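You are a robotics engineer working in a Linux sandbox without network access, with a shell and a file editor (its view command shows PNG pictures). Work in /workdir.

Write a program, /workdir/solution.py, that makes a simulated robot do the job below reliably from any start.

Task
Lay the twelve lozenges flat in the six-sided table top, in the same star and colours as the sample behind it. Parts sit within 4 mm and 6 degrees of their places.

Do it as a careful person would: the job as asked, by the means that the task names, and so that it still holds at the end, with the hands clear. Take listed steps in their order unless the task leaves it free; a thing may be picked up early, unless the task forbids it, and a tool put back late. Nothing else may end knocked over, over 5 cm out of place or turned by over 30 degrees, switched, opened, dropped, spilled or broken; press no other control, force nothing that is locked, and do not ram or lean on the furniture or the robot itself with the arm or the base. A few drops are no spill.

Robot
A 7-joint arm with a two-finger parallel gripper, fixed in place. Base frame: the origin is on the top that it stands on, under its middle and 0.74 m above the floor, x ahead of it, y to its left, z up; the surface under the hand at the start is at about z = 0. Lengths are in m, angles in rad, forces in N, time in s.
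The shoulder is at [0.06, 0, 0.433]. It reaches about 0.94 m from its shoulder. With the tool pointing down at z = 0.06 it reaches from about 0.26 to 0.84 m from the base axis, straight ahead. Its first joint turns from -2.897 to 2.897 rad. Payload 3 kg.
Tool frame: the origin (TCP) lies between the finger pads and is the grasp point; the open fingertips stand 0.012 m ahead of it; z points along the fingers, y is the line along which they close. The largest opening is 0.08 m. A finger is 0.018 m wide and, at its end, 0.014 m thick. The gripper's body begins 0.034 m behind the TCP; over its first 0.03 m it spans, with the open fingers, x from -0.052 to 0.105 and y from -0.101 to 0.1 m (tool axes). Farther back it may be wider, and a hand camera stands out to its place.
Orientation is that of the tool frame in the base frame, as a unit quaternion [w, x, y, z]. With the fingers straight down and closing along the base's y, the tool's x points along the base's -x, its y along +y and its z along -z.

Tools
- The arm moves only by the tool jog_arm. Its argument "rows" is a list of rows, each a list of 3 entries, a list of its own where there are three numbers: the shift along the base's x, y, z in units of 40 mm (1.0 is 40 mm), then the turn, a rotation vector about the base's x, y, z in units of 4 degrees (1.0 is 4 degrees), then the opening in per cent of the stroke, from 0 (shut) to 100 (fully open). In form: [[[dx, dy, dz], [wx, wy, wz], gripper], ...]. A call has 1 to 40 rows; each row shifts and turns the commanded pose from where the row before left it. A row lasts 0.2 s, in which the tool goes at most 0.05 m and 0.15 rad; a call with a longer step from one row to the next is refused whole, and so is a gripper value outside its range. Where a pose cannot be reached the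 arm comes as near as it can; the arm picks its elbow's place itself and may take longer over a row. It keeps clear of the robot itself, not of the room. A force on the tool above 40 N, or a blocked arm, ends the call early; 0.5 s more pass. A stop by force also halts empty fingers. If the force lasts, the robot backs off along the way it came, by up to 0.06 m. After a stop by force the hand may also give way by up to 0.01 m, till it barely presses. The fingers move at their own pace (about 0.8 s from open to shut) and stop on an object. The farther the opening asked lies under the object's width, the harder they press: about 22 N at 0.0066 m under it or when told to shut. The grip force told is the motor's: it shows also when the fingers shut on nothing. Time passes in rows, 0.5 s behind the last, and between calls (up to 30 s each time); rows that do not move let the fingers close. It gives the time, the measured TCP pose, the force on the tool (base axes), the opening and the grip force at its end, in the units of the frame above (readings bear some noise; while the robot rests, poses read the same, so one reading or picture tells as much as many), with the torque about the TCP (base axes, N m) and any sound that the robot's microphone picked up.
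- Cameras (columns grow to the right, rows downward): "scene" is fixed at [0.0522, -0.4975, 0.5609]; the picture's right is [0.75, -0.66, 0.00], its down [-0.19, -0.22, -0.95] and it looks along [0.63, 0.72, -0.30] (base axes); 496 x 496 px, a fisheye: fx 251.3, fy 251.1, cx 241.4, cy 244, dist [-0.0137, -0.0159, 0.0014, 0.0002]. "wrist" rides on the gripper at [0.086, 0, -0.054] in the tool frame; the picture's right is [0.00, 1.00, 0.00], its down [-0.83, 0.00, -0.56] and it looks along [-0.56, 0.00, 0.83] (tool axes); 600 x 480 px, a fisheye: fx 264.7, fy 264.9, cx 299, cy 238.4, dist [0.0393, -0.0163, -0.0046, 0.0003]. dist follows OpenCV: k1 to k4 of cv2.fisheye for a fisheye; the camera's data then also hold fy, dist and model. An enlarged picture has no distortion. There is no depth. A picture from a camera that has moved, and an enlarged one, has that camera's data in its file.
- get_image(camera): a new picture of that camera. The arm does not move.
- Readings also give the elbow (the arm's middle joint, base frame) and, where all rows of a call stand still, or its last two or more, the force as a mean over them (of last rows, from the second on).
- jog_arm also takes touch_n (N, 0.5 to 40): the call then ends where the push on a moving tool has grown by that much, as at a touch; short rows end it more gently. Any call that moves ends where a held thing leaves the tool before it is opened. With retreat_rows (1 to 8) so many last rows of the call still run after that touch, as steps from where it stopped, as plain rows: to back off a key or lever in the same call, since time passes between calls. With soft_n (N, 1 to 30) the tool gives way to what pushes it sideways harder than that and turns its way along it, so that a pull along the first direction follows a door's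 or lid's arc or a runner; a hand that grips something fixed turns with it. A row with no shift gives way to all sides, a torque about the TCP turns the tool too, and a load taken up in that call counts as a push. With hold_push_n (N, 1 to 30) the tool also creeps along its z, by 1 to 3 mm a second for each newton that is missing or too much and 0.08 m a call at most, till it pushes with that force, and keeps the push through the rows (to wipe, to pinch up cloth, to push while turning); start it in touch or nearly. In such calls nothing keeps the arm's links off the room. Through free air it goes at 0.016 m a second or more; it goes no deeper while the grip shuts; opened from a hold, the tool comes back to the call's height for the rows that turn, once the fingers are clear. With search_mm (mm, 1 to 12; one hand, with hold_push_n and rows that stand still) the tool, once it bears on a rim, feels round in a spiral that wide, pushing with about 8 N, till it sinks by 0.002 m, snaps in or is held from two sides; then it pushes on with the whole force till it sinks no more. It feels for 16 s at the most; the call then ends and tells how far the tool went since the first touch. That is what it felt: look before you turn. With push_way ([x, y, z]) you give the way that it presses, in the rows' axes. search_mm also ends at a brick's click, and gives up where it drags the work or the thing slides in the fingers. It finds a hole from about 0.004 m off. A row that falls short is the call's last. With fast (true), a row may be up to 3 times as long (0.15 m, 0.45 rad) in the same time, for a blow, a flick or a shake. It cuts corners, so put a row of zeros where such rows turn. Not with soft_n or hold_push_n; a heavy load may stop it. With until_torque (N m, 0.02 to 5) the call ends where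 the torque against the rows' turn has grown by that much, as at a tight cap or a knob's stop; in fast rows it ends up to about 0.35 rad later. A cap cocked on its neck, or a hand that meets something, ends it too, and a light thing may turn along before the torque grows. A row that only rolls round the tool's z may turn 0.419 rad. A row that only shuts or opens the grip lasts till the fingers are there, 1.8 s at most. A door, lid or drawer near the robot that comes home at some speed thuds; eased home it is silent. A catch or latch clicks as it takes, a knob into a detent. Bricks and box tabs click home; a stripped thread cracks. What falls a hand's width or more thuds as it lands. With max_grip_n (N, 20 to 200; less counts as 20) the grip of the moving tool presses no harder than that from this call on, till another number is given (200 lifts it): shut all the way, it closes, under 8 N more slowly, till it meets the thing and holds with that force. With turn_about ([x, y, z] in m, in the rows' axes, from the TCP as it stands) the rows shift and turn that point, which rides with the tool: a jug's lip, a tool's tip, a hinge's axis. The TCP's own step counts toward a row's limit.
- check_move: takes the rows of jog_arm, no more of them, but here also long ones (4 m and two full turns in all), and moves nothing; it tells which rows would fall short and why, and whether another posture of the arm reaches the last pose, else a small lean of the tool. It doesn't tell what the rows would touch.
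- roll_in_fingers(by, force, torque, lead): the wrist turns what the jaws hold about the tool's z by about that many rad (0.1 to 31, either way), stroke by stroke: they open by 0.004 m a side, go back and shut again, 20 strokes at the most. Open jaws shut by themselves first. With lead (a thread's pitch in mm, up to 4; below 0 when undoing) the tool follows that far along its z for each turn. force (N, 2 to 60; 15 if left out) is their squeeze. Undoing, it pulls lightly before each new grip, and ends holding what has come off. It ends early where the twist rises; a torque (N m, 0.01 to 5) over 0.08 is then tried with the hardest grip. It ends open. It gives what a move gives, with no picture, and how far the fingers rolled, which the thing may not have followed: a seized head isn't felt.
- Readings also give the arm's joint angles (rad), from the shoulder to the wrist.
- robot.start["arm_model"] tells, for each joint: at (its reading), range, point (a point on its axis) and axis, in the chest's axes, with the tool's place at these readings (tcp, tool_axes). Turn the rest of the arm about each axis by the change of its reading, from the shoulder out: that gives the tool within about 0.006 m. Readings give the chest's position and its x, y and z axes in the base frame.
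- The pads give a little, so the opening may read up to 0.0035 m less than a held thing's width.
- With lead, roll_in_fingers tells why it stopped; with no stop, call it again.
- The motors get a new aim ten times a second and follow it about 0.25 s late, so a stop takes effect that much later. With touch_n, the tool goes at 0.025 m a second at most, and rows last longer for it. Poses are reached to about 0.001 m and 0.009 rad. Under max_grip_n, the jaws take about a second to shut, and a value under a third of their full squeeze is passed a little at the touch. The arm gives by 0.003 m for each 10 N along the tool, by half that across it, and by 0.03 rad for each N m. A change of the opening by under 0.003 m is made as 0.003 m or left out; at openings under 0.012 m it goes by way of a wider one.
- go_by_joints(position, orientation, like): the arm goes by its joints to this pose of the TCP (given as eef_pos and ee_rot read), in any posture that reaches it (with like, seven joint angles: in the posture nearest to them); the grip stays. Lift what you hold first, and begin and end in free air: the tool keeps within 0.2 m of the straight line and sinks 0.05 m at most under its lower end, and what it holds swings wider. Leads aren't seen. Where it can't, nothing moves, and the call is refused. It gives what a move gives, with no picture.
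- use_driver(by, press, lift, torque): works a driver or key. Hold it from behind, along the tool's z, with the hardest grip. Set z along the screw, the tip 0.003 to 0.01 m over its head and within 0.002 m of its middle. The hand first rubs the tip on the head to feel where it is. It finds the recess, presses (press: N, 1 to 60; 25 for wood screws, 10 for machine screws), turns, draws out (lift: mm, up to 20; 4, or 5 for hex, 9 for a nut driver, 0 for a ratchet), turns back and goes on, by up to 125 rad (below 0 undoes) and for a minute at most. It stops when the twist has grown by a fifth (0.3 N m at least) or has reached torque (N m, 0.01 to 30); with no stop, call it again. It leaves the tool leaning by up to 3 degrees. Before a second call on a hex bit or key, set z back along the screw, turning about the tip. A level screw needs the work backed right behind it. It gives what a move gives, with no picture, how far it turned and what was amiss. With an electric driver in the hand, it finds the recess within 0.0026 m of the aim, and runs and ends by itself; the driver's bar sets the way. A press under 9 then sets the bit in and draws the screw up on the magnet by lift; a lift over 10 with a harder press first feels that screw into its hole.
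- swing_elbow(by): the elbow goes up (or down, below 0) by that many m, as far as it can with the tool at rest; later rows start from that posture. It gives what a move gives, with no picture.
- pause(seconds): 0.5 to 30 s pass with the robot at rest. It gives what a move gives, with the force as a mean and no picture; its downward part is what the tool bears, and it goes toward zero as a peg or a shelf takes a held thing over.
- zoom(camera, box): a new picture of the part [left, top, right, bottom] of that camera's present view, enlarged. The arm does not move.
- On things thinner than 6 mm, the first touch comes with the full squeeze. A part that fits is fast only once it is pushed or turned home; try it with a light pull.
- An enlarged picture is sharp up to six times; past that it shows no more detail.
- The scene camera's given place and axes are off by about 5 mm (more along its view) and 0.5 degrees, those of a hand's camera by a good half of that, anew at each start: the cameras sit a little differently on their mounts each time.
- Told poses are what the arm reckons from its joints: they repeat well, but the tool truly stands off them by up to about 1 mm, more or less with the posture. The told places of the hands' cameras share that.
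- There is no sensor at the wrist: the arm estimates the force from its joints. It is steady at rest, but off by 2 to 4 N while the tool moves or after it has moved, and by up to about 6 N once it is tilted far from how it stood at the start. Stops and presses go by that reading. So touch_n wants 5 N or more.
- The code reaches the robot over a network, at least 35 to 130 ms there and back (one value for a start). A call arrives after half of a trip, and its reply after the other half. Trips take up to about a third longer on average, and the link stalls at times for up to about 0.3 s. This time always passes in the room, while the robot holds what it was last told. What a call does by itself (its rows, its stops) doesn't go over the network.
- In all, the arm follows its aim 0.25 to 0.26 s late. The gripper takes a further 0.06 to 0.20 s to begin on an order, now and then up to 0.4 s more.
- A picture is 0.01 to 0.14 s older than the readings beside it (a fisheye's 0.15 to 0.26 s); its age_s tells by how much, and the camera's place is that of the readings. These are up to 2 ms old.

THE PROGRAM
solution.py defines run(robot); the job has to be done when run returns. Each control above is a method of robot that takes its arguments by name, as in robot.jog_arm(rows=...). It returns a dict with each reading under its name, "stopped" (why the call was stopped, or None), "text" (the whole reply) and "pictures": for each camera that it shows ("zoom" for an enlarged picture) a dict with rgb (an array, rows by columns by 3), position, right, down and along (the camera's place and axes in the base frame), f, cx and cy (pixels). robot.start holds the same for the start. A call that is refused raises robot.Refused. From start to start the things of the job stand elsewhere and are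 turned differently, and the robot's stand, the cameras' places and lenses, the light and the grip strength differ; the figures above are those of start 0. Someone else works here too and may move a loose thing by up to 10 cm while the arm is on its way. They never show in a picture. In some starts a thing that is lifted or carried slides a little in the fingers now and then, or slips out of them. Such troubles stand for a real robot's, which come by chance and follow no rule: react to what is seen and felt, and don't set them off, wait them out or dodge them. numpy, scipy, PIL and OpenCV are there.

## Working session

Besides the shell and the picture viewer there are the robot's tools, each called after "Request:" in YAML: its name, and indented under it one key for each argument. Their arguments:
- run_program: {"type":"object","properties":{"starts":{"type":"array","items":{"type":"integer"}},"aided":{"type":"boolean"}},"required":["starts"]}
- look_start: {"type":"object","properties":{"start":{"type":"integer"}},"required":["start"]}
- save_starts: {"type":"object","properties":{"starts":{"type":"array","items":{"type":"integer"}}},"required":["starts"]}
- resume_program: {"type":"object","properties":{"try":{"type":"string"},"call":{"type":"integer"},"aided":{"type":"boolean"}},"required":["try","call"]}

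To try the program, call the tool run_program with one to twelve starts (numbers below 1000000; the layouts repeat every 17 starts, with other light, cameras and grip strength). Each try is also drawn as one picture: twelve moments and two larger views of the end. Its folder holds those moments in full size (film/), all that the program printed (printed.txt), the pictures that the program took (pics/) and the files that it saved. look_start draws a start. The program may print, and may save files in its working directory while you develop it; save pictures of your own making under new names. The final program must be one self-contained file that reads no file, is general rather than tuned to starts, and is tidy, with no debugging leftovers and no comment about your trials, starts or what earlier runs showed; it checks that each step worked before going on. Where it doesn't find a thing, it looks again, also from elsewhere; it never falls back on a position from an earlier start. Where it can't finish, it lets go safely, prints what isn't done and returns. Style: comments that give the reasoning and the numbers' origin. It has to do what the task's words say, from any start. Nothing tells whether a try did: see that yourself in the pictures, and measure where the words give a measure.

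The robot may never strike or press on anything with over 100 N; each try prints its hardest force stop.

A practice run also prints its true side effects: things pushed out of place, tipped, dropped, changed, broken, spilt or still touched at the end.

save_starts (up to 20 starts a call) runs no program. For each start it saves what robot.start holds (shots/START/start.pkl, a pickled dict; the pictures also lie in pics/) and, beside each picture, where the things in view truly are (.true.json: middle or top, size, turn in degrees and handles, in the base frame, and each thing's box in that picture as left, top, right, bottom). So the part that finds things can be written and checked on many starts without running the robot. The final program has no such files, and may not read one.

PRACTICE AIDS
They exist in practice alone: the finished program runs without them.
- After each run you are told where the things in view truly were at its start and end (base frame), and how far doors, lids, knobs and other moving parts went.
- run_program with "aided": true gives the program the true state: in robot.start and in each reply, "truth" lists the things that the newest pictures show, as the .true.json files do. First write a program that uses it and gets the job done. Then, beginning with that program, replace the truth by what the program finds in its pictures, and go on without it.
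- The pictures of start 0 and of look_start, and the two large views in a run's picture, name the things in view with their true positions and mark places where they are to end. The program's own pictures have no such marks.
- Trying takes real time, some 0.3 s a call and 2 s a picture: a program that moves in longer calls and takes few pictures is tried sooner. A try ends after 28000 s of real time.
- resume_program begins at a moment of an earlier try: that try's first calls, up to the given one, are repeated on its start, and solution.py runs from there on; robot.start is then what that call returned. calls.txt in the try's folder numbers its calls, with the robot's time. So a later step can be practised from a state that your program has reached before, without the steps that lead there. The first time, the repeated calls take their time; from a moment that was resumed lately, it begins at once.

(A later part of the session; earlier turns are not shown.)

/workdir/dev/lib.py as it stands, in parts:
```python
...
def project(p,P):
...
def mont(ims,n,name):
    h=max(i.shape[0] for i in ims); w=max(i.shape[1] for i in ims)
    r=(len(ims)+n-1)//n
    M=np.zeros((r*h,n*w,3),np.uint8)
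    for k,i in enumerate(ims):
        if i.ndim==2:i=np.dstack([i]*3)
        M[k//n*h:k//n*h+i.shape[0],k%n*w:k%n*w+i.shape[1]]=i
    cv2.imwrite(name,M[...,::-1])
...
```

Request:
run_program:
  starts: [17,18,19,20,21,22,23,7,8,9,10,11]
  aided: true

```text
start 17: the program ran to its end; ended at 30 s after 26 calls; force stops 0; side effects: none; picture: runs/005_start17/film.png
truly, at the start (base frame, m): maple lozenge middle [0.389, 0.224, 0.009], turned -82.0 degrees; maple lozenge middle [0.248, -0.247, 0.009], turned -69.0 degrees; maple lozenge middle [0.806, 0.12, 0.009], turned -172.0 degrees; maple lozenge middle [0.034, -0.282, 0.009], turned -166.0 degrees; maple lozenge middle [0.678, 0.04, 0.009], turned -147.0 degrees; maple lozenge middle [0.143, -0.352, 0.009], turned 64.0 degrees; walnut lozenge middle [0.525, 0.148, 0.009], turned -47.0 degrees; cherry lozenge middle [0.467, -0.346, 0.009], turned -155.0 degrees; walnut lozenge middle [0.178, -0.157, 0.009], turned -141.0 degrees; cherry lozenge middle [0.706, 0.215, 0.009], turned -44.0 degrees; walnut lozenge middle [0.248, -0.445, 0.009], turned -143.0 degrees; cherry lozenge middle [0.544, 0.297, 0.009], turned -178.0 degrees; table top middle [0.428, -0.074, 0.01], turned -135.0 degrees; sample middle [0.703, -0.224, 0.144], turned -122.0 degrees
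truly, at the end (base frame, m): maple lozenge middle [0.389, 0.224, 0.009], turned -82.0 degrees; maple lozenge middle [0.248, -0.247, 0.009], turned -69.0 degrees; maple lozenge middle [0.806, 0.12, 0.009], turned -172.0 degrees; maple lozenge middle [0.034, -0.282, 0.009], turned -166.0 degrees; maple lozenge middle [0.678, 0.04, 0.009], turned -147.0 degrees; maple lozenge middle [0.143, -0.352, 0.009], turned 64.0 degrees; walnut lozenge middle [0.525, 0.148, 0.009], turned -47.0 degrees; cherry lozenge middle [0.467, -0.346, 0.009], turned -155.0 degrees; walnut lozenge middle [0.178, -0.157, 0.009], turned -141.0 degrees; cherry lozenge middle [0.706, 0.215, 0.009], turned -44.0 degrees; walnut lozenge middle [0.248, -0.445, 0.009], turned -143.0 degrees; cherry lozenge middle [0.544, 0.297, 0.009], turned -178.0 degrees; table top middle [0.428, -0.074, 0.01], turned -135.0 degrees; sample middle [0.703, -0.224, 0.144], turned -122.0 degrees

start 18: the program ran to its end; ended at 31 s after 26 calls; force stops 0; side effects: none; picture: runs/005_start18/film.png
truly, at the start (base frame, m): maple lozenge middle [0.242, 0.345, 0.009], turned -88.0 degrees; maple lozenge middle [0.35, -0.15, 0.009], turned -25.0 degrees; maple lozenge middle [0.589, 0.404, 0.009], turned -135.0 degrees; maple lozenge middle [0.244, -0.334, 0.009], turned -103.0 degrees; maple lozenge middle [0.468, 0.379, 0.009], turned -85.0 degrees; maple lozenge middle [0.35, -0.285, 0.009], turned -8.0 degrees; walnut lozenge middle [0.35, 0.35, 0.009], turned -25.0 degrees; cherry lozenge middle [0.456, -0.165, 0.009], turned -97.0 degrees; walnut lozenge middle [0.22, -0.186, 0.009], turned -95.0 degrees; cherry lozenge middle [0.359, 0.514, 0.009], turned -35.0 degrees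; walnut lozenge middle [0.56, -0.193, 0.009], turned -68.0 degrees; cherry lozenge middle [0.115, 0.382, 0.009], turned -112.0 degrees; table top middle [0.355, 0.1, 0.01], turned -90.0 degrees; sample middle [0.648, 0.067, 0.144], turned -76.0 degrees
truly, at the end (base frame, m): maple lozenge middle [0.242, 0.345, 0.009], turned -88.0 degrees; maple lozenge middle [0.35, -0.15, 0.009], turned -25.0 degrees; maple lozenge middle [0.589, 0.404, 0.009], turned -135.0 degrees; maple lozenge middle [0.244, -0.334, 0.009], turned -103.0 degrees; maple lozenge middle [0.468, 0.379, 0.009], turned -85.0 degrees; maple lozenge middle [0.35, -0.285, 0.009], turned -8.0 degrees; walnut lozenge middle [0.35, 0.35, 0.009], turned -25.0 degrees; cherry lozenge middle [0.456, -0.165, 0.009], turned -97.0 degrees; walnut lozenge middle [0.22, -0.186, 0.009], turned -95.0 degrees; cherry lozenge middle [0.359, 0.514, 0.009], turned -35.0 degrees; walnut lozenge middle [0.56, -0.193, 0.009], turned -68.0 degrees; cherry lozenge middle [0.115, 0.382, 0.009], turned -112.0 degrees; table top middle [0.355, 0.1, 0.01], turned -90.0 degrees; sample middle [0.648, 0.067, 0.144], turned -76.0 degrees

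start 19: the program ran to its end; ended at 31 s after 26 calls; force stops 0; side effects: none; picture: runs/005_start19/film.png
truly, at the start (base frame, m): maple lozenge middle [0.143, 0.381, 0.009], turned -74.0 degrees; maple lozenge middle [0.35, 0.0, 0.009], turned -25.0 degrees; maple lozenge middle [0.519, 0.663, 0.009], turned -119.0 degrees; maple lozenge middle [0.218, -0.172, 0.009], turned -105.0 degrees; maple lozenge middle [0.457, 0.512, 0.009], turned -105.0 degrees; maple lozenge middle [0.346, -0.108, 0.009], turned -1.0 degrees; walnut lozenge middle [0.316, 0.508, 0.009], turned -25.0 degrees; cherry lozenge middle [0.455, -0.012, 0.009], turned -93.0 degrees; walnut lozenge middle [0.204, -0.001, 0.009], turned -115.0 degrees; cherry lozenge middle [0.387, 0.672, 0.009], turned 4.0 degrees; walnut lozenge middle [0.557, -0.032, 0.009], turned -99.0 degrees; cherry lozenge middle [0.129, 0.55, 0.009], turned -135.0 degrees; table top middle [0.355, 0.25, 0.01], turned -90.0 degrees
truly, at the end (base frame, m): maple lozenge middle [0.143, 0.381, 0.009], turned -74.0 degrees; maple lozenge middle [0.35, 0.0, 0.009], turned -25.0 degrees; maple lozenge middle [0.519, 0.663, 0.009], turned -119.0 degrees; maple lozenge middle [0.457, 0.512, 0.009], turned -105.0 degrees; maple lozenge middle [0.346, -0.108, 0.009], turned -1.0 degrees; walnut lozenge middle [0.316, 0.508, 0.009], turned -25.0 degrees; cherry lozenge middle [0.455, -0.012, 0.009], turned -93.0 degrees; walnut lozenge middle [0.204, -0.001, 0.009], turned -115.0 degrees; cherry lozenge middle [0.387, 0.672, 0.009], turned 4.0 degrees; walnut lozenge middle [0.557, -0.032, 0.009], turned -99.0 degrees; cherry lozenge middle [0.129, 0.55, 0.009], turned -135.0 degrees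; table top middle [0.355, 0.25, 0.01], turned -90.0 degrees; sample middle [0.633, 0.342, 0.144], turned -96.0 degrees

start 20: the program ran to its end; ended at 30 s after 26 calls; force stops 0; side effects: none; picture: runs/005_start20/film.png
truly, at the start (base frame, m): maple lozenge middle [0.156, 0.297, 0.009], turned -79.0 degrees; maple lozenge middle [0.35, -0.2, 0.009], turned -25.0 degrees; maple lozenge middle [0.507, 0.44, 0.009], turned -112.0 degrees; maple lozenge middle [0.159, -0.342, 0.009], turned -129.0 degrees; maple lozenge middle [0.462, 0.291, 0.009], turned -110.0 degrees; maple lozenge middle [0.334, -0.341, 0.009], turned -34.0 degrees; walnut lozenge middle [0.33, 0.302, 0.009], turned -14.0 degrees; cherry lozenge middle [0.46, -0.218, 0.009], turned -91.0 degrees; walnut lozenge middle [0.203, -0.2, 0.009], turned -88.0 degrees; cherry lozenge middle [0.385, 0.469, 0.009], turned 99.0 degrees; walnut lozenge middle [0.552, -0.209, 0.009], turned -99.0 degrees; cherry lozenge middle [0.183, 0.446, 0.009], turned -130.0 degrees; sample middle [0.635, 0.144, 0.144], turned -90.0 degrees; table top middle [0.355, 0.05, 0.01], turned -90.0 degrees
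truly, at the end (base frame, m): maple lozenge middle [0.156, 0.297, 0.009], turned -79.0 degrees; maple lozenge middle [0.35, -0.2, 0.009], turned -25.0 degrees; maple lozenge middle [0.507, 0.44, 0.009], turned -112.0 degrees; maple lozenge middle [0.159, -0.342, 0.009], turned -129.0 degrees; maple lozenge middle [0.462, 0.291, 0.009], turned -110.0 degrees; maple lozenge middle [0.334, -0.341, 0.009], turned -34.0 degrees; walnut lozenge middle [0.33, 0.302, 0.009], turned -14.0 degrees; cherry lozenge middle [0.46, -0.218, 0.009], turned -91.0 degrees; walnut lozenge middle [0.203, -0.2, 0.009], turned -88.0 degrees; cherry lozenge middle [0.385, 0.469, 0.009], turned 99.0 degrees; walnut lozenge middle [0.552, -0.209, 0.009], turned -99.0 degrees; cherry lozenge middle [0.183, 0.446, 0.009], turned -130.0 degrees; table top middle [0.355, 0.05, 0.01], turned -90.0 degrees; sample middle [0.635, 0.144, 0.144], turned -90.0 degrees

start 21: the program ran to its end; ended at 31 s after 26 calls; force stops 0; side effects: none; picture: runs/005_start21/film.png
truly, at the start (base frame, m): maple lozenge middle [0.223, 0.296, 0.009], turned -74.0 degrees; maple lozenge middle [0.35, -0.2, 0.009], turned -25.0 degrees; maple lozenge middle [0.587, 0.367, 0.009], turned -112.0 degrees; maple lozenge middle [0.131, -0.326, 0.009], turned -98.0 degrees; maple lozenge middle [0.472, 0.296, 0.009], turned -81.0 degrees; maple lozenge middle [0.284, -0.331, 0.009], turned -17.0 degrees; walnut lozenge middle [0.344, 0.317, 0.009], turned -9.0 degrees; cherry lozenge middle [0.483, -0.188, 0.009], turned -91.0 degrees; walnut lozenge middle [0.225, -0.188, 0.009], turned -63.0 degrees; cherry lozenge middle [0.381, 0.48, 0.009], turned -44.0 degrees; walnut lozenge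 middle [0.427, -0.387, 0.009], turned -62.0 degrees; cherry lozenge middle [0.245, 0.46, 0.009], turned -90.0 degrees; sample middle [0.627, -0.011, 0.144], turned -88.0 degrees; table top middle [0.355, 0.05, 0.01], turned -90.0 degrees
truly, at the end (base frame, m): maple lozenge middle [0.223, 0.296, 0.009], turned -74.0 degrees; maple lozenge middle [0.35, -0.2, 0.009], turned -25.0 degrees; maple lozenge middle [0.131, -0.326, 0.009], turned -98.0 degrees; maple lozenge middle [0.472, 0.296, 0.009], turned -81.0 degrees; maple lozenge middle [0.284, -0.331, 0.009], turned -17.0 degrees; walnut lozenge middle [0.344, 0.317, 0.009], turned -9.0 degrees; cherry lozenge middle [0.483, -0.188, 0.009], turned -91.0 degrees; walnut lozenge middle [0.225, -0.188, 0.009], turned -63.0 degrees; cherry lozenge middle [0.381, 0.48, 0.009], turned -44.0 degrees; walnut lozenge middle [0.427, -0.387, 0.009], turned -62.0 degrees; cherry lozenge middle [0.245, 0.46, 0.009], turned -90.0 degrees; table top middle [0.355, 0.05, 0.01], turned -90.0 degrees; sample middle [0.627, -0.011, 0.144], turned -88.0 degrees

start 22: the program ran to its end; ended at 30 s after 26 calls; force stops 0; side effects: none; picture: runs/005_start22/film.png
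truly, at the start (base frame, m): maple lozenge middle [0.215, 0.195, 0.009], turned -49.0 degrees; maple lozenge middle [0.35, -0.281, 0.009], turned 7.0 degrees; maple lozenge middle [0.524, 0.355, 0.009], turned -101.0 degrees; maple lozenge middle [0.138, -0.424, 0.009], turned -122.0 degrees; maple lozenge middle [0.492, 0.213, 0.009], turned -93.0 degrees; maple lozenge middle [0.338, -0.454, 0.009], turned -9.0 degrees; walnut lozenge middle [0.38, 0.204, 0.009], turned -28.0 degrees; cherry lozenge middle [0.454, -0.312, 0.009], turned -93.0 degrees; walnut lozenge middle [0.214, -0.286, 0.009], turned -102.0 degrees; cherry lozenge middle [0.385, 0.352, 0.009], turned -41.0 degrees; walnut lozenge middle [0.569, -0.39, 0.009], turned -85.0 degrees; cherry lozenge middle [0.172, 0.355, 0.009], turned -97.0 degrees; sample middle [0.665, -0.101, 0.144], turned -97.0 degrees; table top middle [0.355, -0.05, 0.01], turned -90.0 degrees
truly, at the end (base frame, m): maple lozenge middle [0.215, 0.195, 0.009], turned -49.0 degrees; maple lozenge middle [0.35, -0.281, 0.009], turned 7.0 degrees; maple lozenge middle [0.524, 0.355, 0.009], turned -101.0 degrees; maple lozenge middle [0.138, -0.424, 0.009], turned -122.0 degrees; maple lozenge middle [0.492, 0.213, 0.009], turned -93.0 degrees; maple lozenge middle [0.338, -0.454, 0.009], turned -9.0 degrees; walnut lozenge middle [0.38, 0.204, 0.009], turned -28.0 degrees; cherry lozenge middle [0.454, -0.312, 0.009], turned -93.0 degrees; walnut lozenge middle [0.214, -0.286, 0.009], turned -102.0 degrees; cherry lozenge middle [0.385, 0.352, 0.009], turned -41.0 degrees; walnut lozenge middle [0.569, -0.39, 0.009], turned -85.0 degrees; cherry lozenge middle [0.172, 0.355, 0.009], turned -97.0 degrees; table top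 middle [0.355, -0.05, 0.01], turned -90.0 degrees; sample middle [0.665, -0.101, 0.144], turned -97.0 degrees

start 23: the program ran to its end; ended at 31 s after 26 calls; force stops 0; side effects: none; picture: runs/005_start23/film.png
truly, at the start (base frame, m): maple lozenge middle [0.209, 0.293, 0.009], turned -49.0 degrees; maple lozenge middle [0.35, -0.2, 0.009], turned -25.0 degrees; maple lozenge middle [0.591, 0.406, 0.009], turned -85.0 degrees; maple lozenge middle [0.146, -0.319, 0.009], turned -81.0 degrees; maple lozenge middle [0.463, 0.295, 0.009], turned -109.0 degrees; maple lozenge middle [0.273, -0.34, 0.009], turned -6.0 degrees; walnut lozenge middle [0.35, 0.3, 0.009], turned -25.0 degrees; cherry lozenge middle [0.469, -0.237, 0.009], turned -67.0 degrees; walnut lozenge middle [0.144, -0.172, 0.009], turned -67.0 degrees; cherry lozenge middle [0.397, 0.442, 0.009], turned -44.0 degrees; walnut lozenge middle [0.573, -0.341, 0.009], turned -91.0 degrees; cherry lozenge middle [0.155, 0.448, 0.009], turned 95.0 degrees
truly, at the end (base frame, m): maple lozenge middle [0.209, 0.293, 0.009], turned -49.0 degrees; maple lozenge middle [0.35, -0.2, 0.009], turned -25.0 degrees; maple lozenge middle [0.591, 0.406, 0.009], turned -85.0 degrees; maple lozenge middle [0.146, -0.319, 0.009], turned -81.0 degrees; maple lozenge middle [0.463, 0.295, 0.009], turned -109.0 degrees; maple lozenge middle [0.273, -0.34, 0.009], turned -6.0 degrees; walnut lozenge middle [0.35, 0.3, 0.009], turned -25.0 degrees; cherry lozenge middle [0.469, -0.237, 0.009], turned -67.0 degrees; walnut lozenge middle [0.144, -0.172, 0.009], turned -67.0 degrees; cherry lozenge middle [0.397, 0.442, 0.009], turned -44.0 degrees; walnut lozenge middle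 [0.573, -0.341, 0.009], turned -91.0 degrees; cherry lozenge middle [0.155, 0.448, 0.009], turned 95.0 degrees; table top middle [0.355, 0.05, 0.01], turned -90.0 degrees; sample middle [0.631, 0.058, 0.144], turned -94.0 degrees

start 7: the program ran to its end; ended at 31 s after 26 calls; force stops 0; side effects: none; picture: runs/005_start7/film.png
truly, at the start (base frame, m): maple lozenge middle [0.23, 0.239, 0.009], turned -61.0 degrees; maple lozenge middle [0.35, -0.25, 0.009], turned -25.0 degrees; maple lozenge middle [0.522, 0.415, 0.009], turned -144.0 degrees; maple lozenge middle [0.172, -0.397, 0.009], turned -77.0 degrees; maple lozenge middle [0.46, 0.251, 0.009], turned -115.0 degrees; maple lozenge middle [0.326, -0.409, 0.009], turned 26.0 degrees; walnut lozenge middle [0.35, 0.25, 0.009], turned -25.0 degrees; cherry lozenge middle [0.462, -0.236, 0.009], turned -95.0 degrees; walnut lozenge middle [0.202, -0.241, 0.009], turned -78.0 degrees; cherry lozenge middle [0.369, 0.433, 0.009], turned -20.0 degrees; walnut lozenge middle [0.551, -0.249, 0.009], turned -84.0 degrees; cherry lozenge middle [0.145, 0.396, 0.009], turned -135.0 degrees; sample middle [0.644, 0.061, 0.144], turned -91.0 degrees; table top middle [0.355, 0.0, 0.01], turned -90.0 degrees
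truly, at the end (base frame, m): maple lozenge middle [0.23, 0.239, 0.009], turned -61.0 degrees; maple lozenge middle [0.35, -0.25, 0.009], turned -25.0 degrees; maple lozenge middle [0.522, 0.415, 0.009], turned -144.0 degrees; maple lozenge middle [0.172, -0.397, 0.009], turned -77.0 degrees; maple lozenge middle [0.46, 0.251, 0.009], turned -115.0 degrees; maple lozenge middle [0.326, -0.409, 0.009], turned 26.0 degrees; walnut lozenge middle [0.35, 0.25, 0.009], turned -25.0 degrees; cherry lozenge middle [0.462, -0.236, 0.009], turned -95.0 degrees; walnut lozenge middle [0.202, -0.241, 0.009], turned -78.0 degrees; cherry lozenge middle [0.369, 0.433, 0.009], turned -20.0 degrees; walnut lozenge middle [0.551, -0.249, 0.009], turned -84.0 degrees; cherry lozenge middle [0.145, 0.396, 0.009], turned -135.0 degrees; table top middle [0.355, 0.0, 0.01], turned -90.0 degrees; sample middle [0.644, 0.061, 0.144], turned -91.0 degrees

start 8: the program ran to its end; ended at 32 s after 26 calls; force stops 0; side effects: none; picture: runs/005_start8/film.png
truly, at the start (base frame, m): maple lozenge middle [0.241, 0.349, 0.009], turned -75.0 degrees; maple lozenge middle [0.351, -0.148, 0.009], turned -18.0 degrees; maple lozenge middle [0.584, 0.475, 0.009], turned 161.0 degrees; maple lozenge middle [0.208, -0.318, 0.009], turned -130.0 degrees; maple lozenge middle [0.508, 0.342, 0.009], turned -113.0 degrees; maple lozenge middle [0.344, -0.256, 0.009], turned 5.0 degrees; walnut lozenge middle [0.358, 0.349, 0.009], turned -30.0 degrees; cherry lozenge middle [0.455, -0.17, 0.009], turned -93.0 degrees; walnut lozenge middle [0.191, -0.163, 0.009], turned -77.0 degrees; cherry lozenge middle [0.403, 0.507, 0.009], turned -66.0 degrees; walnut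 lozenge middle [0.449, -0.313, 0.009], turned -89.0 degrees; cherry lozenge middle [0.239, 0.492, 0.009], turned -121.0 degrees; sample middle [0.629, 0.035, 0.144], turned -99.0 degrees; table top middle [0.355, 0.1, 0.01], turned -90.0 degrees
truly, at the end (base frame, m): maple lozenge middle [0.241, 0.349, 0.009], turned -75.0 degrees; maple lozenge middle [0.351, -0.148, 0.009], turned -18.0 degrees; maple lozenge middle [0.584, 0.475, 0.009], turned 161.0 degrees; maple lozenge middle [0.208, -0.318, 0.009], turned -130.0 degrees; maple lozenge middle [0.508, 0.342, 0.009], turned -113.0 degrees; maple lozenge middle [0.344, -0.256, 0.009], turned 5.0 degrees; walnut lozenge middle [0.358, 0.349, 0.009], turned -30.0 degrees; cherry lozenge middle [0.455, -0.17, 0.009], turned -93.0 degrees; walnut lozenge middle [0.191, -0.163, 0.009], turned -77.0 degrees; cherry lozenge middle [0.403, 0.507, 0.009], turned -66.0 degrees; walnut lozenge middle [0.449, -0.313, 0.009], turned -89.0 degrees; cherry lozenge middle [0.239, 0.492, 0.009], turned -121.0 degrees; table top middle [0.355, 0.1, 0.01], turned -90.0 degrees; sample middle [0.629, 0.035, 0.144], turned -99.0 degrees

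start 9: the program ran to its end; ended at 29 s after 26 calls; force stops 0; side effects: none; picture: runs/005_start9/film.png
truly, at the start (base frame, m): maple lozenge middle [0.213, 0.195, 0.009], turned -39.0 degrees; maple lozenge middle [0.344, -0.287, 0.009], turned -97.0 degrees; maple lozenge middle [0.494, 0.365, 0.009], turned -119.0 degrees; maple lozenge middle [0.125, -0.431, 0.009], turned -93.0 degrees; maple lozenge middle [0.49, 0.201, 0.009], turned -93.0 degrees; maple lozenge middle [0.3, -0.445, 0.009], turned -26.0 degrees; walnut lozenge middle [0.375, 0.182, 0.009], turned -28.0 degrees; cherry lozenge middle [0.496, -0.26, 0.009], turned 175.0 degrees; walnut lozenge middle [0.129, -0.219, 0.009], turned -93.0 degrees; cherry lozenge middle [0.365, 0.381, 0.009], turned 5.0 degrees; walnut lozenge middle [0.457, -0.405, 0.009], turned -51.0 degrees; cherry lozenge middle [0.199, 0.346, 0.009], turned -134.0 degrees
truly, at the end (base frame, m): maple lozenge middle [0.213, 0.195, 0.009], turned -39.0 degrees; maple lozenge middle [0.344, -0.287, 0.009], turned -97.0 degrees; maple lozenge middle [0.494, 0.365, 0.009], turned -119.0 degrees; maple lozenge middle [0.125, -0.431, 0.009], turned -93.0 degrees; maple lozenge middle [0.49, 0.201, 0.009], turned -93.0 degrees; maple lozenge middle [0.3, -0.445, 0.009], turned -26.0 degrees; walnut lozenge middle [0.375, 0.182, 0.009], turned -28.0 degrees; cherry lozenge middle [0.496, -0.26, 0.009], turned 175.0 degrees; walnut lozenge middle [0.129, -0.219, 0.009], turned -93.0 degrees; cherry lozenge middle [0.365, 0.381, 0.009], turned 5.0 degrees; walnut lozenge middle [0.457, -0.405, 0.009], turned -51.0 degrees; cherry lozenge middle [0.199, 0.346, 0.009], turned -134.0 degrees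; table top middle [0.355, -0.05, 0.01], turned -90.0 degrees; sample middle [0.678, -0.123, 0.144], turned -90.0 degrees

start 10: the program ran to its end; ended at 30 s after 26 calls; force stops 0; side effects: none; picture: runs/005_start10/film.png
truly, at the start (base frame, m): maple lozenge middle [0.184, 0.396, 0.009], turned -80.0 degrees; maple lozenge middle [0.35, -0.1, 0.009], turned -25.0 degrees; maple lozenge middle [0.52, 0.566, 0.009], turned -113.0 degrees; maple lozenge middle [0.215, -0.26, 0.009], turned -98.0 degrees; maple lozenge middle [0.569, 0.338, 0.009], turned -125.0 degrees; maple lozenge middle [0.326, -0.257, 0.009], turned -3.0 degrees; walnut lozenge middle [0.341, 0.389, 0.009], turned -6.0 degrees; cherry lozenge middle [0.481, -0.091, 0.009], turned -82.0 degrees; walnut lozenge middle [0.193, -0.102, 0.009], turned -120.0 degrees; cherry lozenge middle [0.348, 0.497, 0.009], turned 3.0 degrees; walnut lozenge middle [0.562, -0.236, 0.009], turned -108.0 degrees; cherry lozenge middle [0.183, 0.525, 0.009], turned -92.0 degrees; table top middle [0.355, 0.15, 0.01], turned -90.0 degrees
truly, at the end (base frame, m): maple lozenge middle [0.184, 0.396, 0.009], turned -80.0 degrees; maple lozenge middle [0.35, -0.1, 0.009], turned -25.0 degrees; maple lozenge middle [0.52, 0.566, 0.009], turned -113.0 degrees; maple lozenge middle [0.215, -0.26, 0.009], turned -98.0 degrees; maple lozenge middle [0.569, 0.338, 0.009], turned -125.0 degrees; maple lozenge middle [0.326, -0.257, 0.009], turned -3.0 degrees; walnut lozenge middle [0.341, 0.389, 0.009], turned -6.0 degrees; cherry lozenge middle [0.481, -0.091, 0.009], turned -82.0 degrees; walnut lozenge middle [0.193, -0.102, 0.009], turned -120.0 degrees; cherry lozenge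 middle [0.348, 0.497, 0.009], turned 3.0 degrees; walnut lozenge middle [0.562, -0.236, 0.009], turned -108.0 degrees; cherry lozenge middle [0.183, 0.525, 0.009], turned -92.0 degrees; table top middle [0.355, 0.15, 0.01], turned -90.0 degrees; sample middle [0.664, 0.035, 0.144], turned -100.0 degrees

start 11: the program ran to its end; ended at 30 s after 26 calls; force stops 0; side effects: none; picture: runs/005_start11/film.png
truly, at the start (base frame, m): maple lozenge middle [0.229, 0.346, 0.009], turned -61.0 degrees; maple lozenge middle [0.35, -0.15, 0.009], turned -25.0 degrees; maple lozenge middle [0.558, 0.489, 0.009], turned -145.0 degrees; maple lozenge middle [0.198, -0.306, 0.009], turned -117.0 degrees; maple lozenge middle [0.463, 0.343, 0.009], turned -92.0 degrees; maple lozenge middle [0.327, -0.302, 0.009], turned -13.0 degrees; walnut lozenge middle [0.353, 0.35, 0.009], turned -18.0 degrees; cherry lozenge middle [0.457, -0.183, 0.009], turned -92.0 degrees; walnut lozenge middle [0.196, -0.149, 0.009], turned -93.0 degrees; cherry lozenge middle [0.367, 0.48, 0.009], turned -16.0 degrees; walnut lozenge middle [0.553, -0.213, 0.009], turned -76.0 degrees; cherry lozenge middle [0.116, 0.423, 0.009], turned -96.0 degrees; sample middle [0.657, 0.207, 0.144], turned -89.0 degrees; table top middle [0.355, 0.1, 0.01], turned -90.0 degrees
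truly, at the end (base frame, m): maple lozenge middle [0.229, 0.346, 0.009], turned -61.0 degrees; maple lozenge middle [0.35, -0.15, 0.009], turned -25.0 degrees; maple lozenge middle [0.558, 0.489, 0.009], turned -145.0 degrees; maple lozenge middle [0.198, -0.306, 0.009], turned -117.0 degrees; maple lozenge middle [0.463, 0.343, 0.009], turned -92.0 degrees; maple lozenge middle [0.327, -0.302, 0.009], turned -13.0 degrees; walnut lozenge middle [0.353, 0.35, 0.009], turned -18.0 degrees; cherry lozenge middle [0.457, -0.183, 0.009], turned -92.0 degrees; walnut lozenge middle [0.196, -0.149, 0.009], turned -93.0 degrees; cherry lozenge middle [0.367, 0.48, 0.009], turned -16.0 degrees; walnut lozenge middle [0.553, -0.213, 0.009], turned -76.0 degrees; cherry lozenge middle [0.116, 0.423, 0.009], turned -96.0 degrees; table top middle [0.355, 0.1, 0.01], turned -90.0 degrees; sample middle [0.657, 0.207, 0.144], turned -89.0 degrees
```

Request:
run_program:
  starts: [12,13,14,15,16]
  aided: true

```text
start 12: the program ran to its end; ended at 31 s after 26 calls; force stops 0; side effects: none; picture: runs/006_start12/film.png
truly, at the start (base frame, m): maple lozenge middle [0.164, 0.3, 0.009], turned -40.0 degrees; maple lozenge middle [0.351, -0.193, 0.009], turned -18.0 degrees; maple lozenge middle [0.451, 0.471, 0.009], turned -87.0 degrees; maple lozenge middle [0.132, -0.325, 0.009], turned -129.0 degrees; maple lozenge middle [0.554, 0.25, 0.009], turned -86.0 degrees; maple lozenge middle [0.307, -0.322, 0.009], turned 6.0 degrees; walnut lozenge middle [0.405, 0.327, 0.009], turned -17.0 degrees; cherry lozenge middle [0.483, -0.204, 0.009], turned -68.0 degrees; walnut lozenge middle [0.191, -0.187, 0.009], turned -89.0 degrees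; cherry lozenge middle [0.35, 0.449, 0.009], turned -3.0 degrees; walnut lozenge middle [0.443, -0.368, 0.009], turned -106.0 degrees; cherry lozenge middle [0.151, 0.433, 0.009], turned -83.0 degrees; sample middle [0.665, -0.062, 0.144], turned -99.0 degrees; table top middle [0.355, 0.05, 0.01], turned -90.0 degrees
truly, at the end (base frame, m): maple lozenge middle [0.164, 0.3, 0.009], turned -40.0 degrees; maple lozenge middle [0.351, -0.193, 0.009], turned -18.0 degrees; maple lozenge middle [0.451, 0.471, 0.009], turned -87.0 degrees; maple lozenge middle [0.132, -0.325, 0.009], turned -129.0 degrees; maple lozenge middle [0.554, 0.25, 0.009], turned -86.0 degrees; maple lozenge middle [0.307, -0.322, 0.009], turned 6.0 degrees; walnut lozenge middle [0.405, 0.327, 0.009], turned -17.0 degrees; cherry lozenge middle [0.483, -0.204, 0.009], turned -68.0 degrees; walnut lozenge middle [0.191, -0.187, 0.009], turned -89.0 degrees; cherry lozenge middle [0.35, 0.449, 0.009], turned -3.0 degrees; walnut lozenge middle [0.443, -0.368, 0.009], turned -106.0 degrees; cherry lozenge middle [0.151, 0.433, 0.009], turned -83.0 degrees; table top middle [0.355, 0.05, 0.01], turned -90.0 degrees; sample middle [0.665, -0.062, 0.144], turned -99.0 degrees

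start 13: the program ran to its end; ended at 29 s after 26 calls; force stops 0; side effects: none; picture: runs/006_start13/film.png
truly, at the start (base frame, m): maple lozenge middle [0.235, 0.29, 0.009], turned -67.0 degrees; maple lozenge middle [0.346, -0.187, 0.009], turned 101.0 degrees; maple lozenge middle [0.539, 0.432, 0.009], turned -92.0 degrees; maple lozenge middle [0.132, -0.298, 0.009], turned -88.0 degrees; maple lozenge middle [0.493, 0.286, 0.009], turned -105.0 degrees; maple lozenge middle [0.267, -0.361, 0.009], turned -28.0 degrees; walnut lozenge middle [0.352, 0.295, 0.009], turned -16.0 degrees; cherry lozenge middle [0.472, -0.198, 0.009], turned -106.0 degrees; walnut lozenge middle [0.227, -0.189, 0.009], turned -109.0 degrees; cherry lozenge middle [0.385, 0.459, 0.009], turned 7.0 degrees; walnut lozenge middle [0.415, -0.376, 0.009], turned -119.0 degrees; cherry lozenge middle [0.275, 0.451, 0.009], turned -89.0 degrees
truly, at the end (base frame, m): maple lozenge middle [0.235, 0.29, 0.009], turned -67.0 degrees; maple lozenge middle [0.346, -0.187, 0.009], turned 101.0 degrees; maple lozenge middle [0.539, 0.432, 0.009], turned -92.0 degrees; maple lozenge middle [0.132, -0.298, 0.009], turned -88.0 degrees; maple lozenge middle [0.493, 0.286, 0.009], turned -105.0 degrees; maple lozenge middle [0.267, -0.361, 0.009], turned -28.0 degrees; walnut lozenge middle [0.352, 0.295, 0.009], turned -16.0 degrees; cherry lozenge middle [0.472, -0.198, 0.009], turned -106.0 degrees; walnut lozenge middle [0.227, -0.189, 0.009], turned -109.0 degrees; cherry lozenge middle [0.385, 0.459, 0.009], turned 7.0 degrees; walnut lozenge middle [0.415, -0.376, 0.009], turned -119.0 degrees; cherry lozenge middle [0.275, 0.451, 0.009], turned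 -89.0 degrees; table top middle [0.355, 0.05, 0.01], turned -90.0 degrees; sample middle [0.659, -0.026, 0.144], turned -83.0 degrees

start 14: the program ran to its end; ended at 32 s after 26 calls; force stops 0; side effects: none; picture: runs/006_start14/film.png
truly, at the start (base frame, m): maple lozenge middle [0.038, 0.306, 0.009], turned -23.0 degrees; maple lozenge middle [0.46, 0.036, 0.009], turned 21.0 degrees; maple lozenge middle [0.083, 0.578, 0.009], turned -53.0 degrees; maple lozenge middle [0.436, -0.188, 0.009], turned -74.0 degrees; maple lozenge middle [0.188, 0.469, 0.009], turned -49.0 degrees; maple lozenge middle [0.58, -0.09, 0.009], turned 37.0 degrees; walnut lozenge middle [0.106, 0.389, 0.009], turned 20.0 degrees; cherry lozenge middle [0.58, 0.199, 0.009], turned -59.0 degrees; walnut lozenge middle [0.365, -0.069, 0.009], turned -40.0 degrees; cherry lozenge middle [0.01, 0.484, 0.009], turned 30.0 degrees; walnut lozenge middle [0.677, 0.023, 0.009], turned -36.0 degrees; sample middle [0.446, 0.45, 0.144], turned -51.0 degrees; table top middle [0.286, 0.216, 0.01], turned -45.0 degrees
truly, at the end (base frame, m): maple lozenge middle [0.038, 0.306, 0.009], turned -23.0 degrees; maple lozenge middle [0.46, 0.036, 0.009], turned 21.0 degrees; maple lozenge middle [0.083, 0.578, 0.009], turned -53.0 degrees; maple lozenge middle [0.436, -0.188, 0.009], turned -74.0 degrees; maple lozenge middle [0.188, 0.469, 0.009], turned -49.0 degrees; maple lozenge middle [0.58, -0.09, 0.009], turned 37.0 degrees; walnut lozenge middle [0.106, 0.389, 0.009], turned 20.0 degrees; cherry lozenge middle [0.58, 0.199, 0.009], turned -59.0 degrees; walnut lozenge middle [0.365, -0.069, 0.009], turned -40.0 degrees; cherry lozenge middle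 [0.01, 0.484, 0.009], turned 30.0 degrees; walnut lozenge middle [0.677, 0.023, 0.009], turned -36.0 degrees; cherry lozenge middle [-0.104, 0.361, 0.009], turned -65.0 degrees; table top middle [0.286, 0.216, 0.01], turned -45.0 degrees; sample middle [0.446, 0.45, 0.144], turned -51.0 degrees

start 15: the program ran to its end; ended at 31 s after 26 calls; force stops 0; side effects: none; picture: runs/006_start15/film.png
truly, at the start (base frame, m): maple lozenge middle [0.241, 0.297, 0.009], turned -86.0 degrees; maple lozenge middle [0.349, -0.181, 0.009], turned -18.0 degrees; maple lozenge middle [0.519, 0.436, 0.009], turned -122.0 degrees; maple lozenge middle [0.209, -0.341, 0.009], turned -123.0 degrees; maple lozenge middle [0.49, 0.296, 0.009], turned -105.0 degrees; maple lozenge middle [0.34, -0.323, 0.009], turned 2.0 degrees; walnut lozenge middle [0.365, 0.289, 0.009], turned -34.0 degrees; cherry lozenge middle [0.456, -0.197, 0.009], turned -96.0 degrees; walnut lozenge middle [0.212, -0.187, 0.009], turned -101.0 degrees; cherry lozenge middle [0.372, 0.472, 0.009], turned -43.0 degrees; walnut lozenge middle [0.55, -0.276, 0.009], turned -78.0 degrees; cherry lozenge middle [0.173, 0.433, 0.009], turned -96.0 degrees; sample middle [0.619, 0.019, 0.144], turned -89.0 degrees; table top middle [0.355, 0.05, 0.01], turned -90.0 degrees
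truly, at the end (base frame, m): maple lozenge middle [0.241, 0.297, 0.009], turned -86.0 degrees; maple lozenge middle [0.349, -0.181, 0.009], turned -18.0 degrees; maple lozenge middle [0.519, 0.436, 0.009], turned -122.0 degrees; maple lozenge middle [0.209, -0.341, 0.009], turned -123.0 degrees; maple lozenge middle [0.49, 0.296, 0.009], turned -105.0 degrees; maple lozenge middle [0.34, -0.323, 0.009], turned 2.0 degrees; walnut lozenge middle [0.365, 0.289, 0.009], turned -34.0 degrees; cherry lozenge middle [0.456, -0.197, 0.009], turned -96.0 degrees; walnut lozenge middle [0.212, -0.187, 0.009], turned -101.0 degrees; cherry lozenge middle [0.372, 0.472, 0.009], turned -43.0 degrees; walnut lozenge middle [0.55, -0.276, 0.009], turned -78.0 degrees; cherry lozenge middle [0.173, 0.433, 0.009], turned -96.0 degrees; table top middle [0.355, 0.05, 0.01], turned -90.0 degrees; sample middle [0.619, 0.019, 0.144], turned -89.0 degrees

start 16: the program ran to its end; ended at 32 s after 26 calls; force stops 0; side effects: none; picture: runs/006_start16/film.png
truly, at the start (base frame, m): maple lozenge middle [0.141, 0.319, 0.009], turned -93.0 degrees; maple lozenge middle [0.345, -0.09, 0.009], turned -86.0 degrees; maple lozenge middle [0.467, 0.568, 0.009], turned -104.0 degrees; maple lozenge middle [0.219, -0.239, 0.009], turned -88.0 degrees; maple lozenge middle [0.505, 0.39, 0.009], turned -122.0 degrees; maple lozenge middle [0.32, -0.257, 0.009], turned -90.0 degrees; walnut lozenge middle [0.343, 0.384, 0.009], turned -4.0 degrees; cherry lozenge middle [0.443, -0.12, 0.009], turned -106.0 degrees; walnut lozenge middle [0.21, -0.111, 0.009], turned -101.0 degrees; cherry lozenge middle [0.348, 0.546, 0.009], turned -9.0 degrees; walnut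 lozenge middle [0.457, -0.259, 0.009], turned -95.0 degrees; cherry lozenge middle [0.196, 0.564, 0.009], turned -134.0 degrees; table top middle [0.355, 0.15, 0.01], turned -90.0 degrees; sample middle [0.664, 0.061, 0.144], turned -94.0 degrees
truly, at the end (base frame, m): maple lozenge middle [0.141, 0.319, 0.009], turned -93.0 degrees; maple lozenge middle [0.345, -0.09, 0.009], turned -86.0 degrees; maple lozenge middle [0.467, 0.568, 0.009], turned -104.0 degrees; maple lozenge middle [0.219, -0.239, 0.009], turned -88.0 degrees; maple lozenge middle [0.505, 0.39, 0.009], turned -122.0 degrees; maple lozenge middle [0.32, -0.257, 0.009], turned -90.0 degrees; walnut lozenge middle [0.343, 0.384, 0.009], turned -4.0 degrees; cherry lozenge middle [0.443, -0.12, 0.009], turned -106.0 degrees; walnut lozenge middle [0.21, -0.111, 0.009], turned -101.0 degrees; cherry lozenge middle [0.348, 0.546, 0.009], turned -9.0 degrees; walnut lozenge middle [0.457, -0.259, 0.009], turned -95.0 degrees; cherry lozenge middle [0.196, 0.564, 0.009], turned -134.0 degrees; table top middle [0.355, 0.15, 0.01], turned -90.0 degrees; sample middle [0.664, 0.061, 0.144], turned -94.0 degrees
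```

```bash
cd /workdir/dev; cat ../runs/00[56]_*/printed.txt; cat >> lib.py <<'E'
import glob
def logs():
    return {int(f.split('start')[1].split('/')[0]):f for f in sorted(glob.glob('/workdir/runs/00[56]_start*/log.pkl'))}
def load(s): return pickle.load(open(logs()[s],'rb'))
def truth(L):
    T={}
    for t,r in L:
        for x in r['truth']: T[(x['name'],round(x['centre'][0],2),round(x['centre'][1],2))]=x
    return list(T.values())
E
python3 -c "
from lib import *
L=load(19)
mont([cv2.resize(r['pictures']['wrist']['rgb'],None,fx=.75,fy=.75,interpolation=cv2.INTER_AREA) for t,r in L[1:]],4,'/tmp/v/a.png')
for s in logs():
    L=load(s);T=truth(L);out={}
    for t,r in L[1:7]:
        p=r['pictures']['wrist']
        for x in T:
            if 'loz' in x['name']:
                P=np.array([*x['centre'][:2],0.017])
                d=P-p['position']
                if d@p['along']/np.linalg.norm(d)<0.85: continue
                u,v=project(p,P).round().astype(int)
                if v>290: continue
                out.setdefault(x['name'][0],[]).append(np.median(p['rgb'][v-3:v+4,u-3:u+4].reshape(-1,3),0))
                u,v=project(p,P+[0.0,0.062,-.017]).round().astype(int)
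                out.setdefault('b',[]).append(np.median(p['rgb'][v-2:v+3,u-2:u+3].reshape(-1,3),0))
            if x['name']=='table top':
                u,v=project(p,x['centre']).round().astype(int)
                if 100<u<500: out.setdefault('t',[]).append(np.median(p['rgb'][v-5:v+6,u-5:u+6].reshape(-1,3),0))
    st='%2d'%s
    for k in 'bmtwc':
        c=np.log(np.array(out[k])+1);a=c[:,0]-c[:,1];b=c[:,1]-c[:,2]
        st+=' |%s G%3d a%.2f±%.2f b%.2f±%.2f'%(k,np.exp(np.median(c[:,1])),np.median(a),a.std(),np.median(b),b.std())
    print(st)
"
```

```text
10 |b G115 a0.04±0.11 b0.33±0.06 |m G201 a0.14±0.05 b0.28±0.06 |t G164 a0.30±0.01 b0.54±0.04 |w G 85 a0.45±0.03 b0.39±0.01 |c G126 a0.57±0.10 b0.51±0.03
11 |b G108 a-0.01±0.03 b0.36±0.05 |m G192 a0.13±0.04 b0.32±0.05 |t G135 a0.30±0.03 b0.62±0.07 |w G 73 a0.42±0.03 b0.43±0.01 |c G110 a0.59±0.05 b0.57±0.03
17 |b G129 a-0.03±0.02 b0.33±0.06 |m G198 a0.10±0.03 b0.29±0.07 |t G174 a0.21±0.03 b0.57±0.04 |w G 88 a0.36±0.04 b0.43±0.05 |c G126 a0.47±0.08 b0.55±0.06
18 |b G106 a-0.02±0.04 b0.34±0.06 |m G182 a0.10±0.04 b0.29±0.07 |t G126 a0.32±0.03 b0.64±0.06 |w G 70 a0.40±0.06 b0.39±0.03 |c G108 a0.55±0.09 b0.55±0.05
19 |b G125 a0.02±0.02 b0.35±0.05 |m G201 a0.14±0.07 b0.31±0.08 |t G173 a0.28±0.13 b0.55±0.24 |w G 93 a0.42±0.03 b0.41±0.02 |c G106 a0.62±0.08 b0.58±0.02
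20 |b G114 a0.01±0.07 b0.42±0.06 |m G189 a0.10±0.04 b0.31±0.06 |t G135 a0.31±0.04 b0.69±0.07 |w G 62 a0.43±0.04 b0.48±0.03 |c G125 a0.52±0.08 b0.57±0.05
21 |b G 94 a0.02±0.02 b0.36±0.07 |m G181 a0.14±0.04 b0.31±0.06 |t G119 a0.34±0.06 b0.62±0.10 |w G 54 a0.52±0.06 b0.43±0.02 |c G100 a0.60±0.09 b0.57±0.05
22 |b G107 a-0.04±0.07 b0.36±0.09 |m G183 a0.09±0.04 b0.30±0.07 |t G126 a0.28±0.07 b0.65±0.10 |w G 78 a0.39±0.04 b0.43±0.02 |c G110 a0.54±0.10 b0.57±0.06
23 |b G115 a-0.03±0.05 b0.30±0.04 |m G173 a0.10±0.03 b0.25±0.04 |t G125 a0.30±0.04 b0.61±0.07 |w G 86 a0.36±0.00 b0.37±0.01 |c G 97 a0.55±0.07 b0.53±0.02
 7 |b G 98 a-0.01±0.02 b0.33±0.06 |m G157 a0.09±0.04 b0.25±0.06 |t G105 a0.33±0.05 b0.67±0.09 |w G 54 a0.42±0.05 b0.42±0.03 |c G109 a0.45±0.11 b0.51±0.06
 8 |b G118 a0.10±0.02 b0.39±0.08 |m G180 a0.22±0.06 b0.36±0.07 |t G152 a0.37±0.04 b0.65±0.09 |w G 85 a0.49±0.06 b0.49±0.05 |c G126 a0.61±0.07 b0.60±0.05
 9 |b G125 a-0.01±0.03 b0.30±0.05 |m G205 a0.10±0.03 b0.26±0.04 |t G133 a0.34±0.04 b0.63±0.06 |w G 78 a0.39±0.02 b0.35±0.03 |c G125 a0.53±0.08 b0.49±0.03
12 |b G121 a0.04±0.03 b0.34±0.07 |m G199 a0.12±0.04 b0.28±0.06 |t G137 a0.34±0.06 b0.62±0.11 |w G 77 a0.44±0.05 b0.44±0.03 |c G117 a0.54±0.10 b0.52±0.06
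13 |b G137 a0.02±0.04 b0.35±0.06 |m G201 a0.12±0.04 b0.30±0.07 |t G139 a0.31±0.06 b0.61±0.10 |w G 83 a0.43±0.04 b0.44±0.02 |c G121 a0.54±0.09 b0.55±0.05
14 |b G109 a0.02±0.02 b0.41±0.04 |m G176 a0.17±0.03 b0.33±0.04 |t G133 a0.34±0.12 b0.68±0.22 |w G 81 a0.46±0.02 b0.46±0.01 |c G 95 a0.64±0.05 b0.66±0.04
15 |b G100 a-0.02±0.02 b0.39±0.05 |m G179 a0.13±0.03 b0.32±0.05 |t G122 a0.33±0.07 b0.67±0.09 |w G 54 a0.43±0.05 b0.44±0.02 |c G 99 a0.59±0.09 b0.58±0.03
16 |b G103 a0.00±0.03 b0.42±0.06 |m G195 a0.13±0.04 b0.33±0.07 |t G151 a0.28±0.02 b0.63±0.04 |w G 76 a0.42±0.05 b0.44±0.02 |c G 98 a0.62±0.09 b0.61±0.05
```

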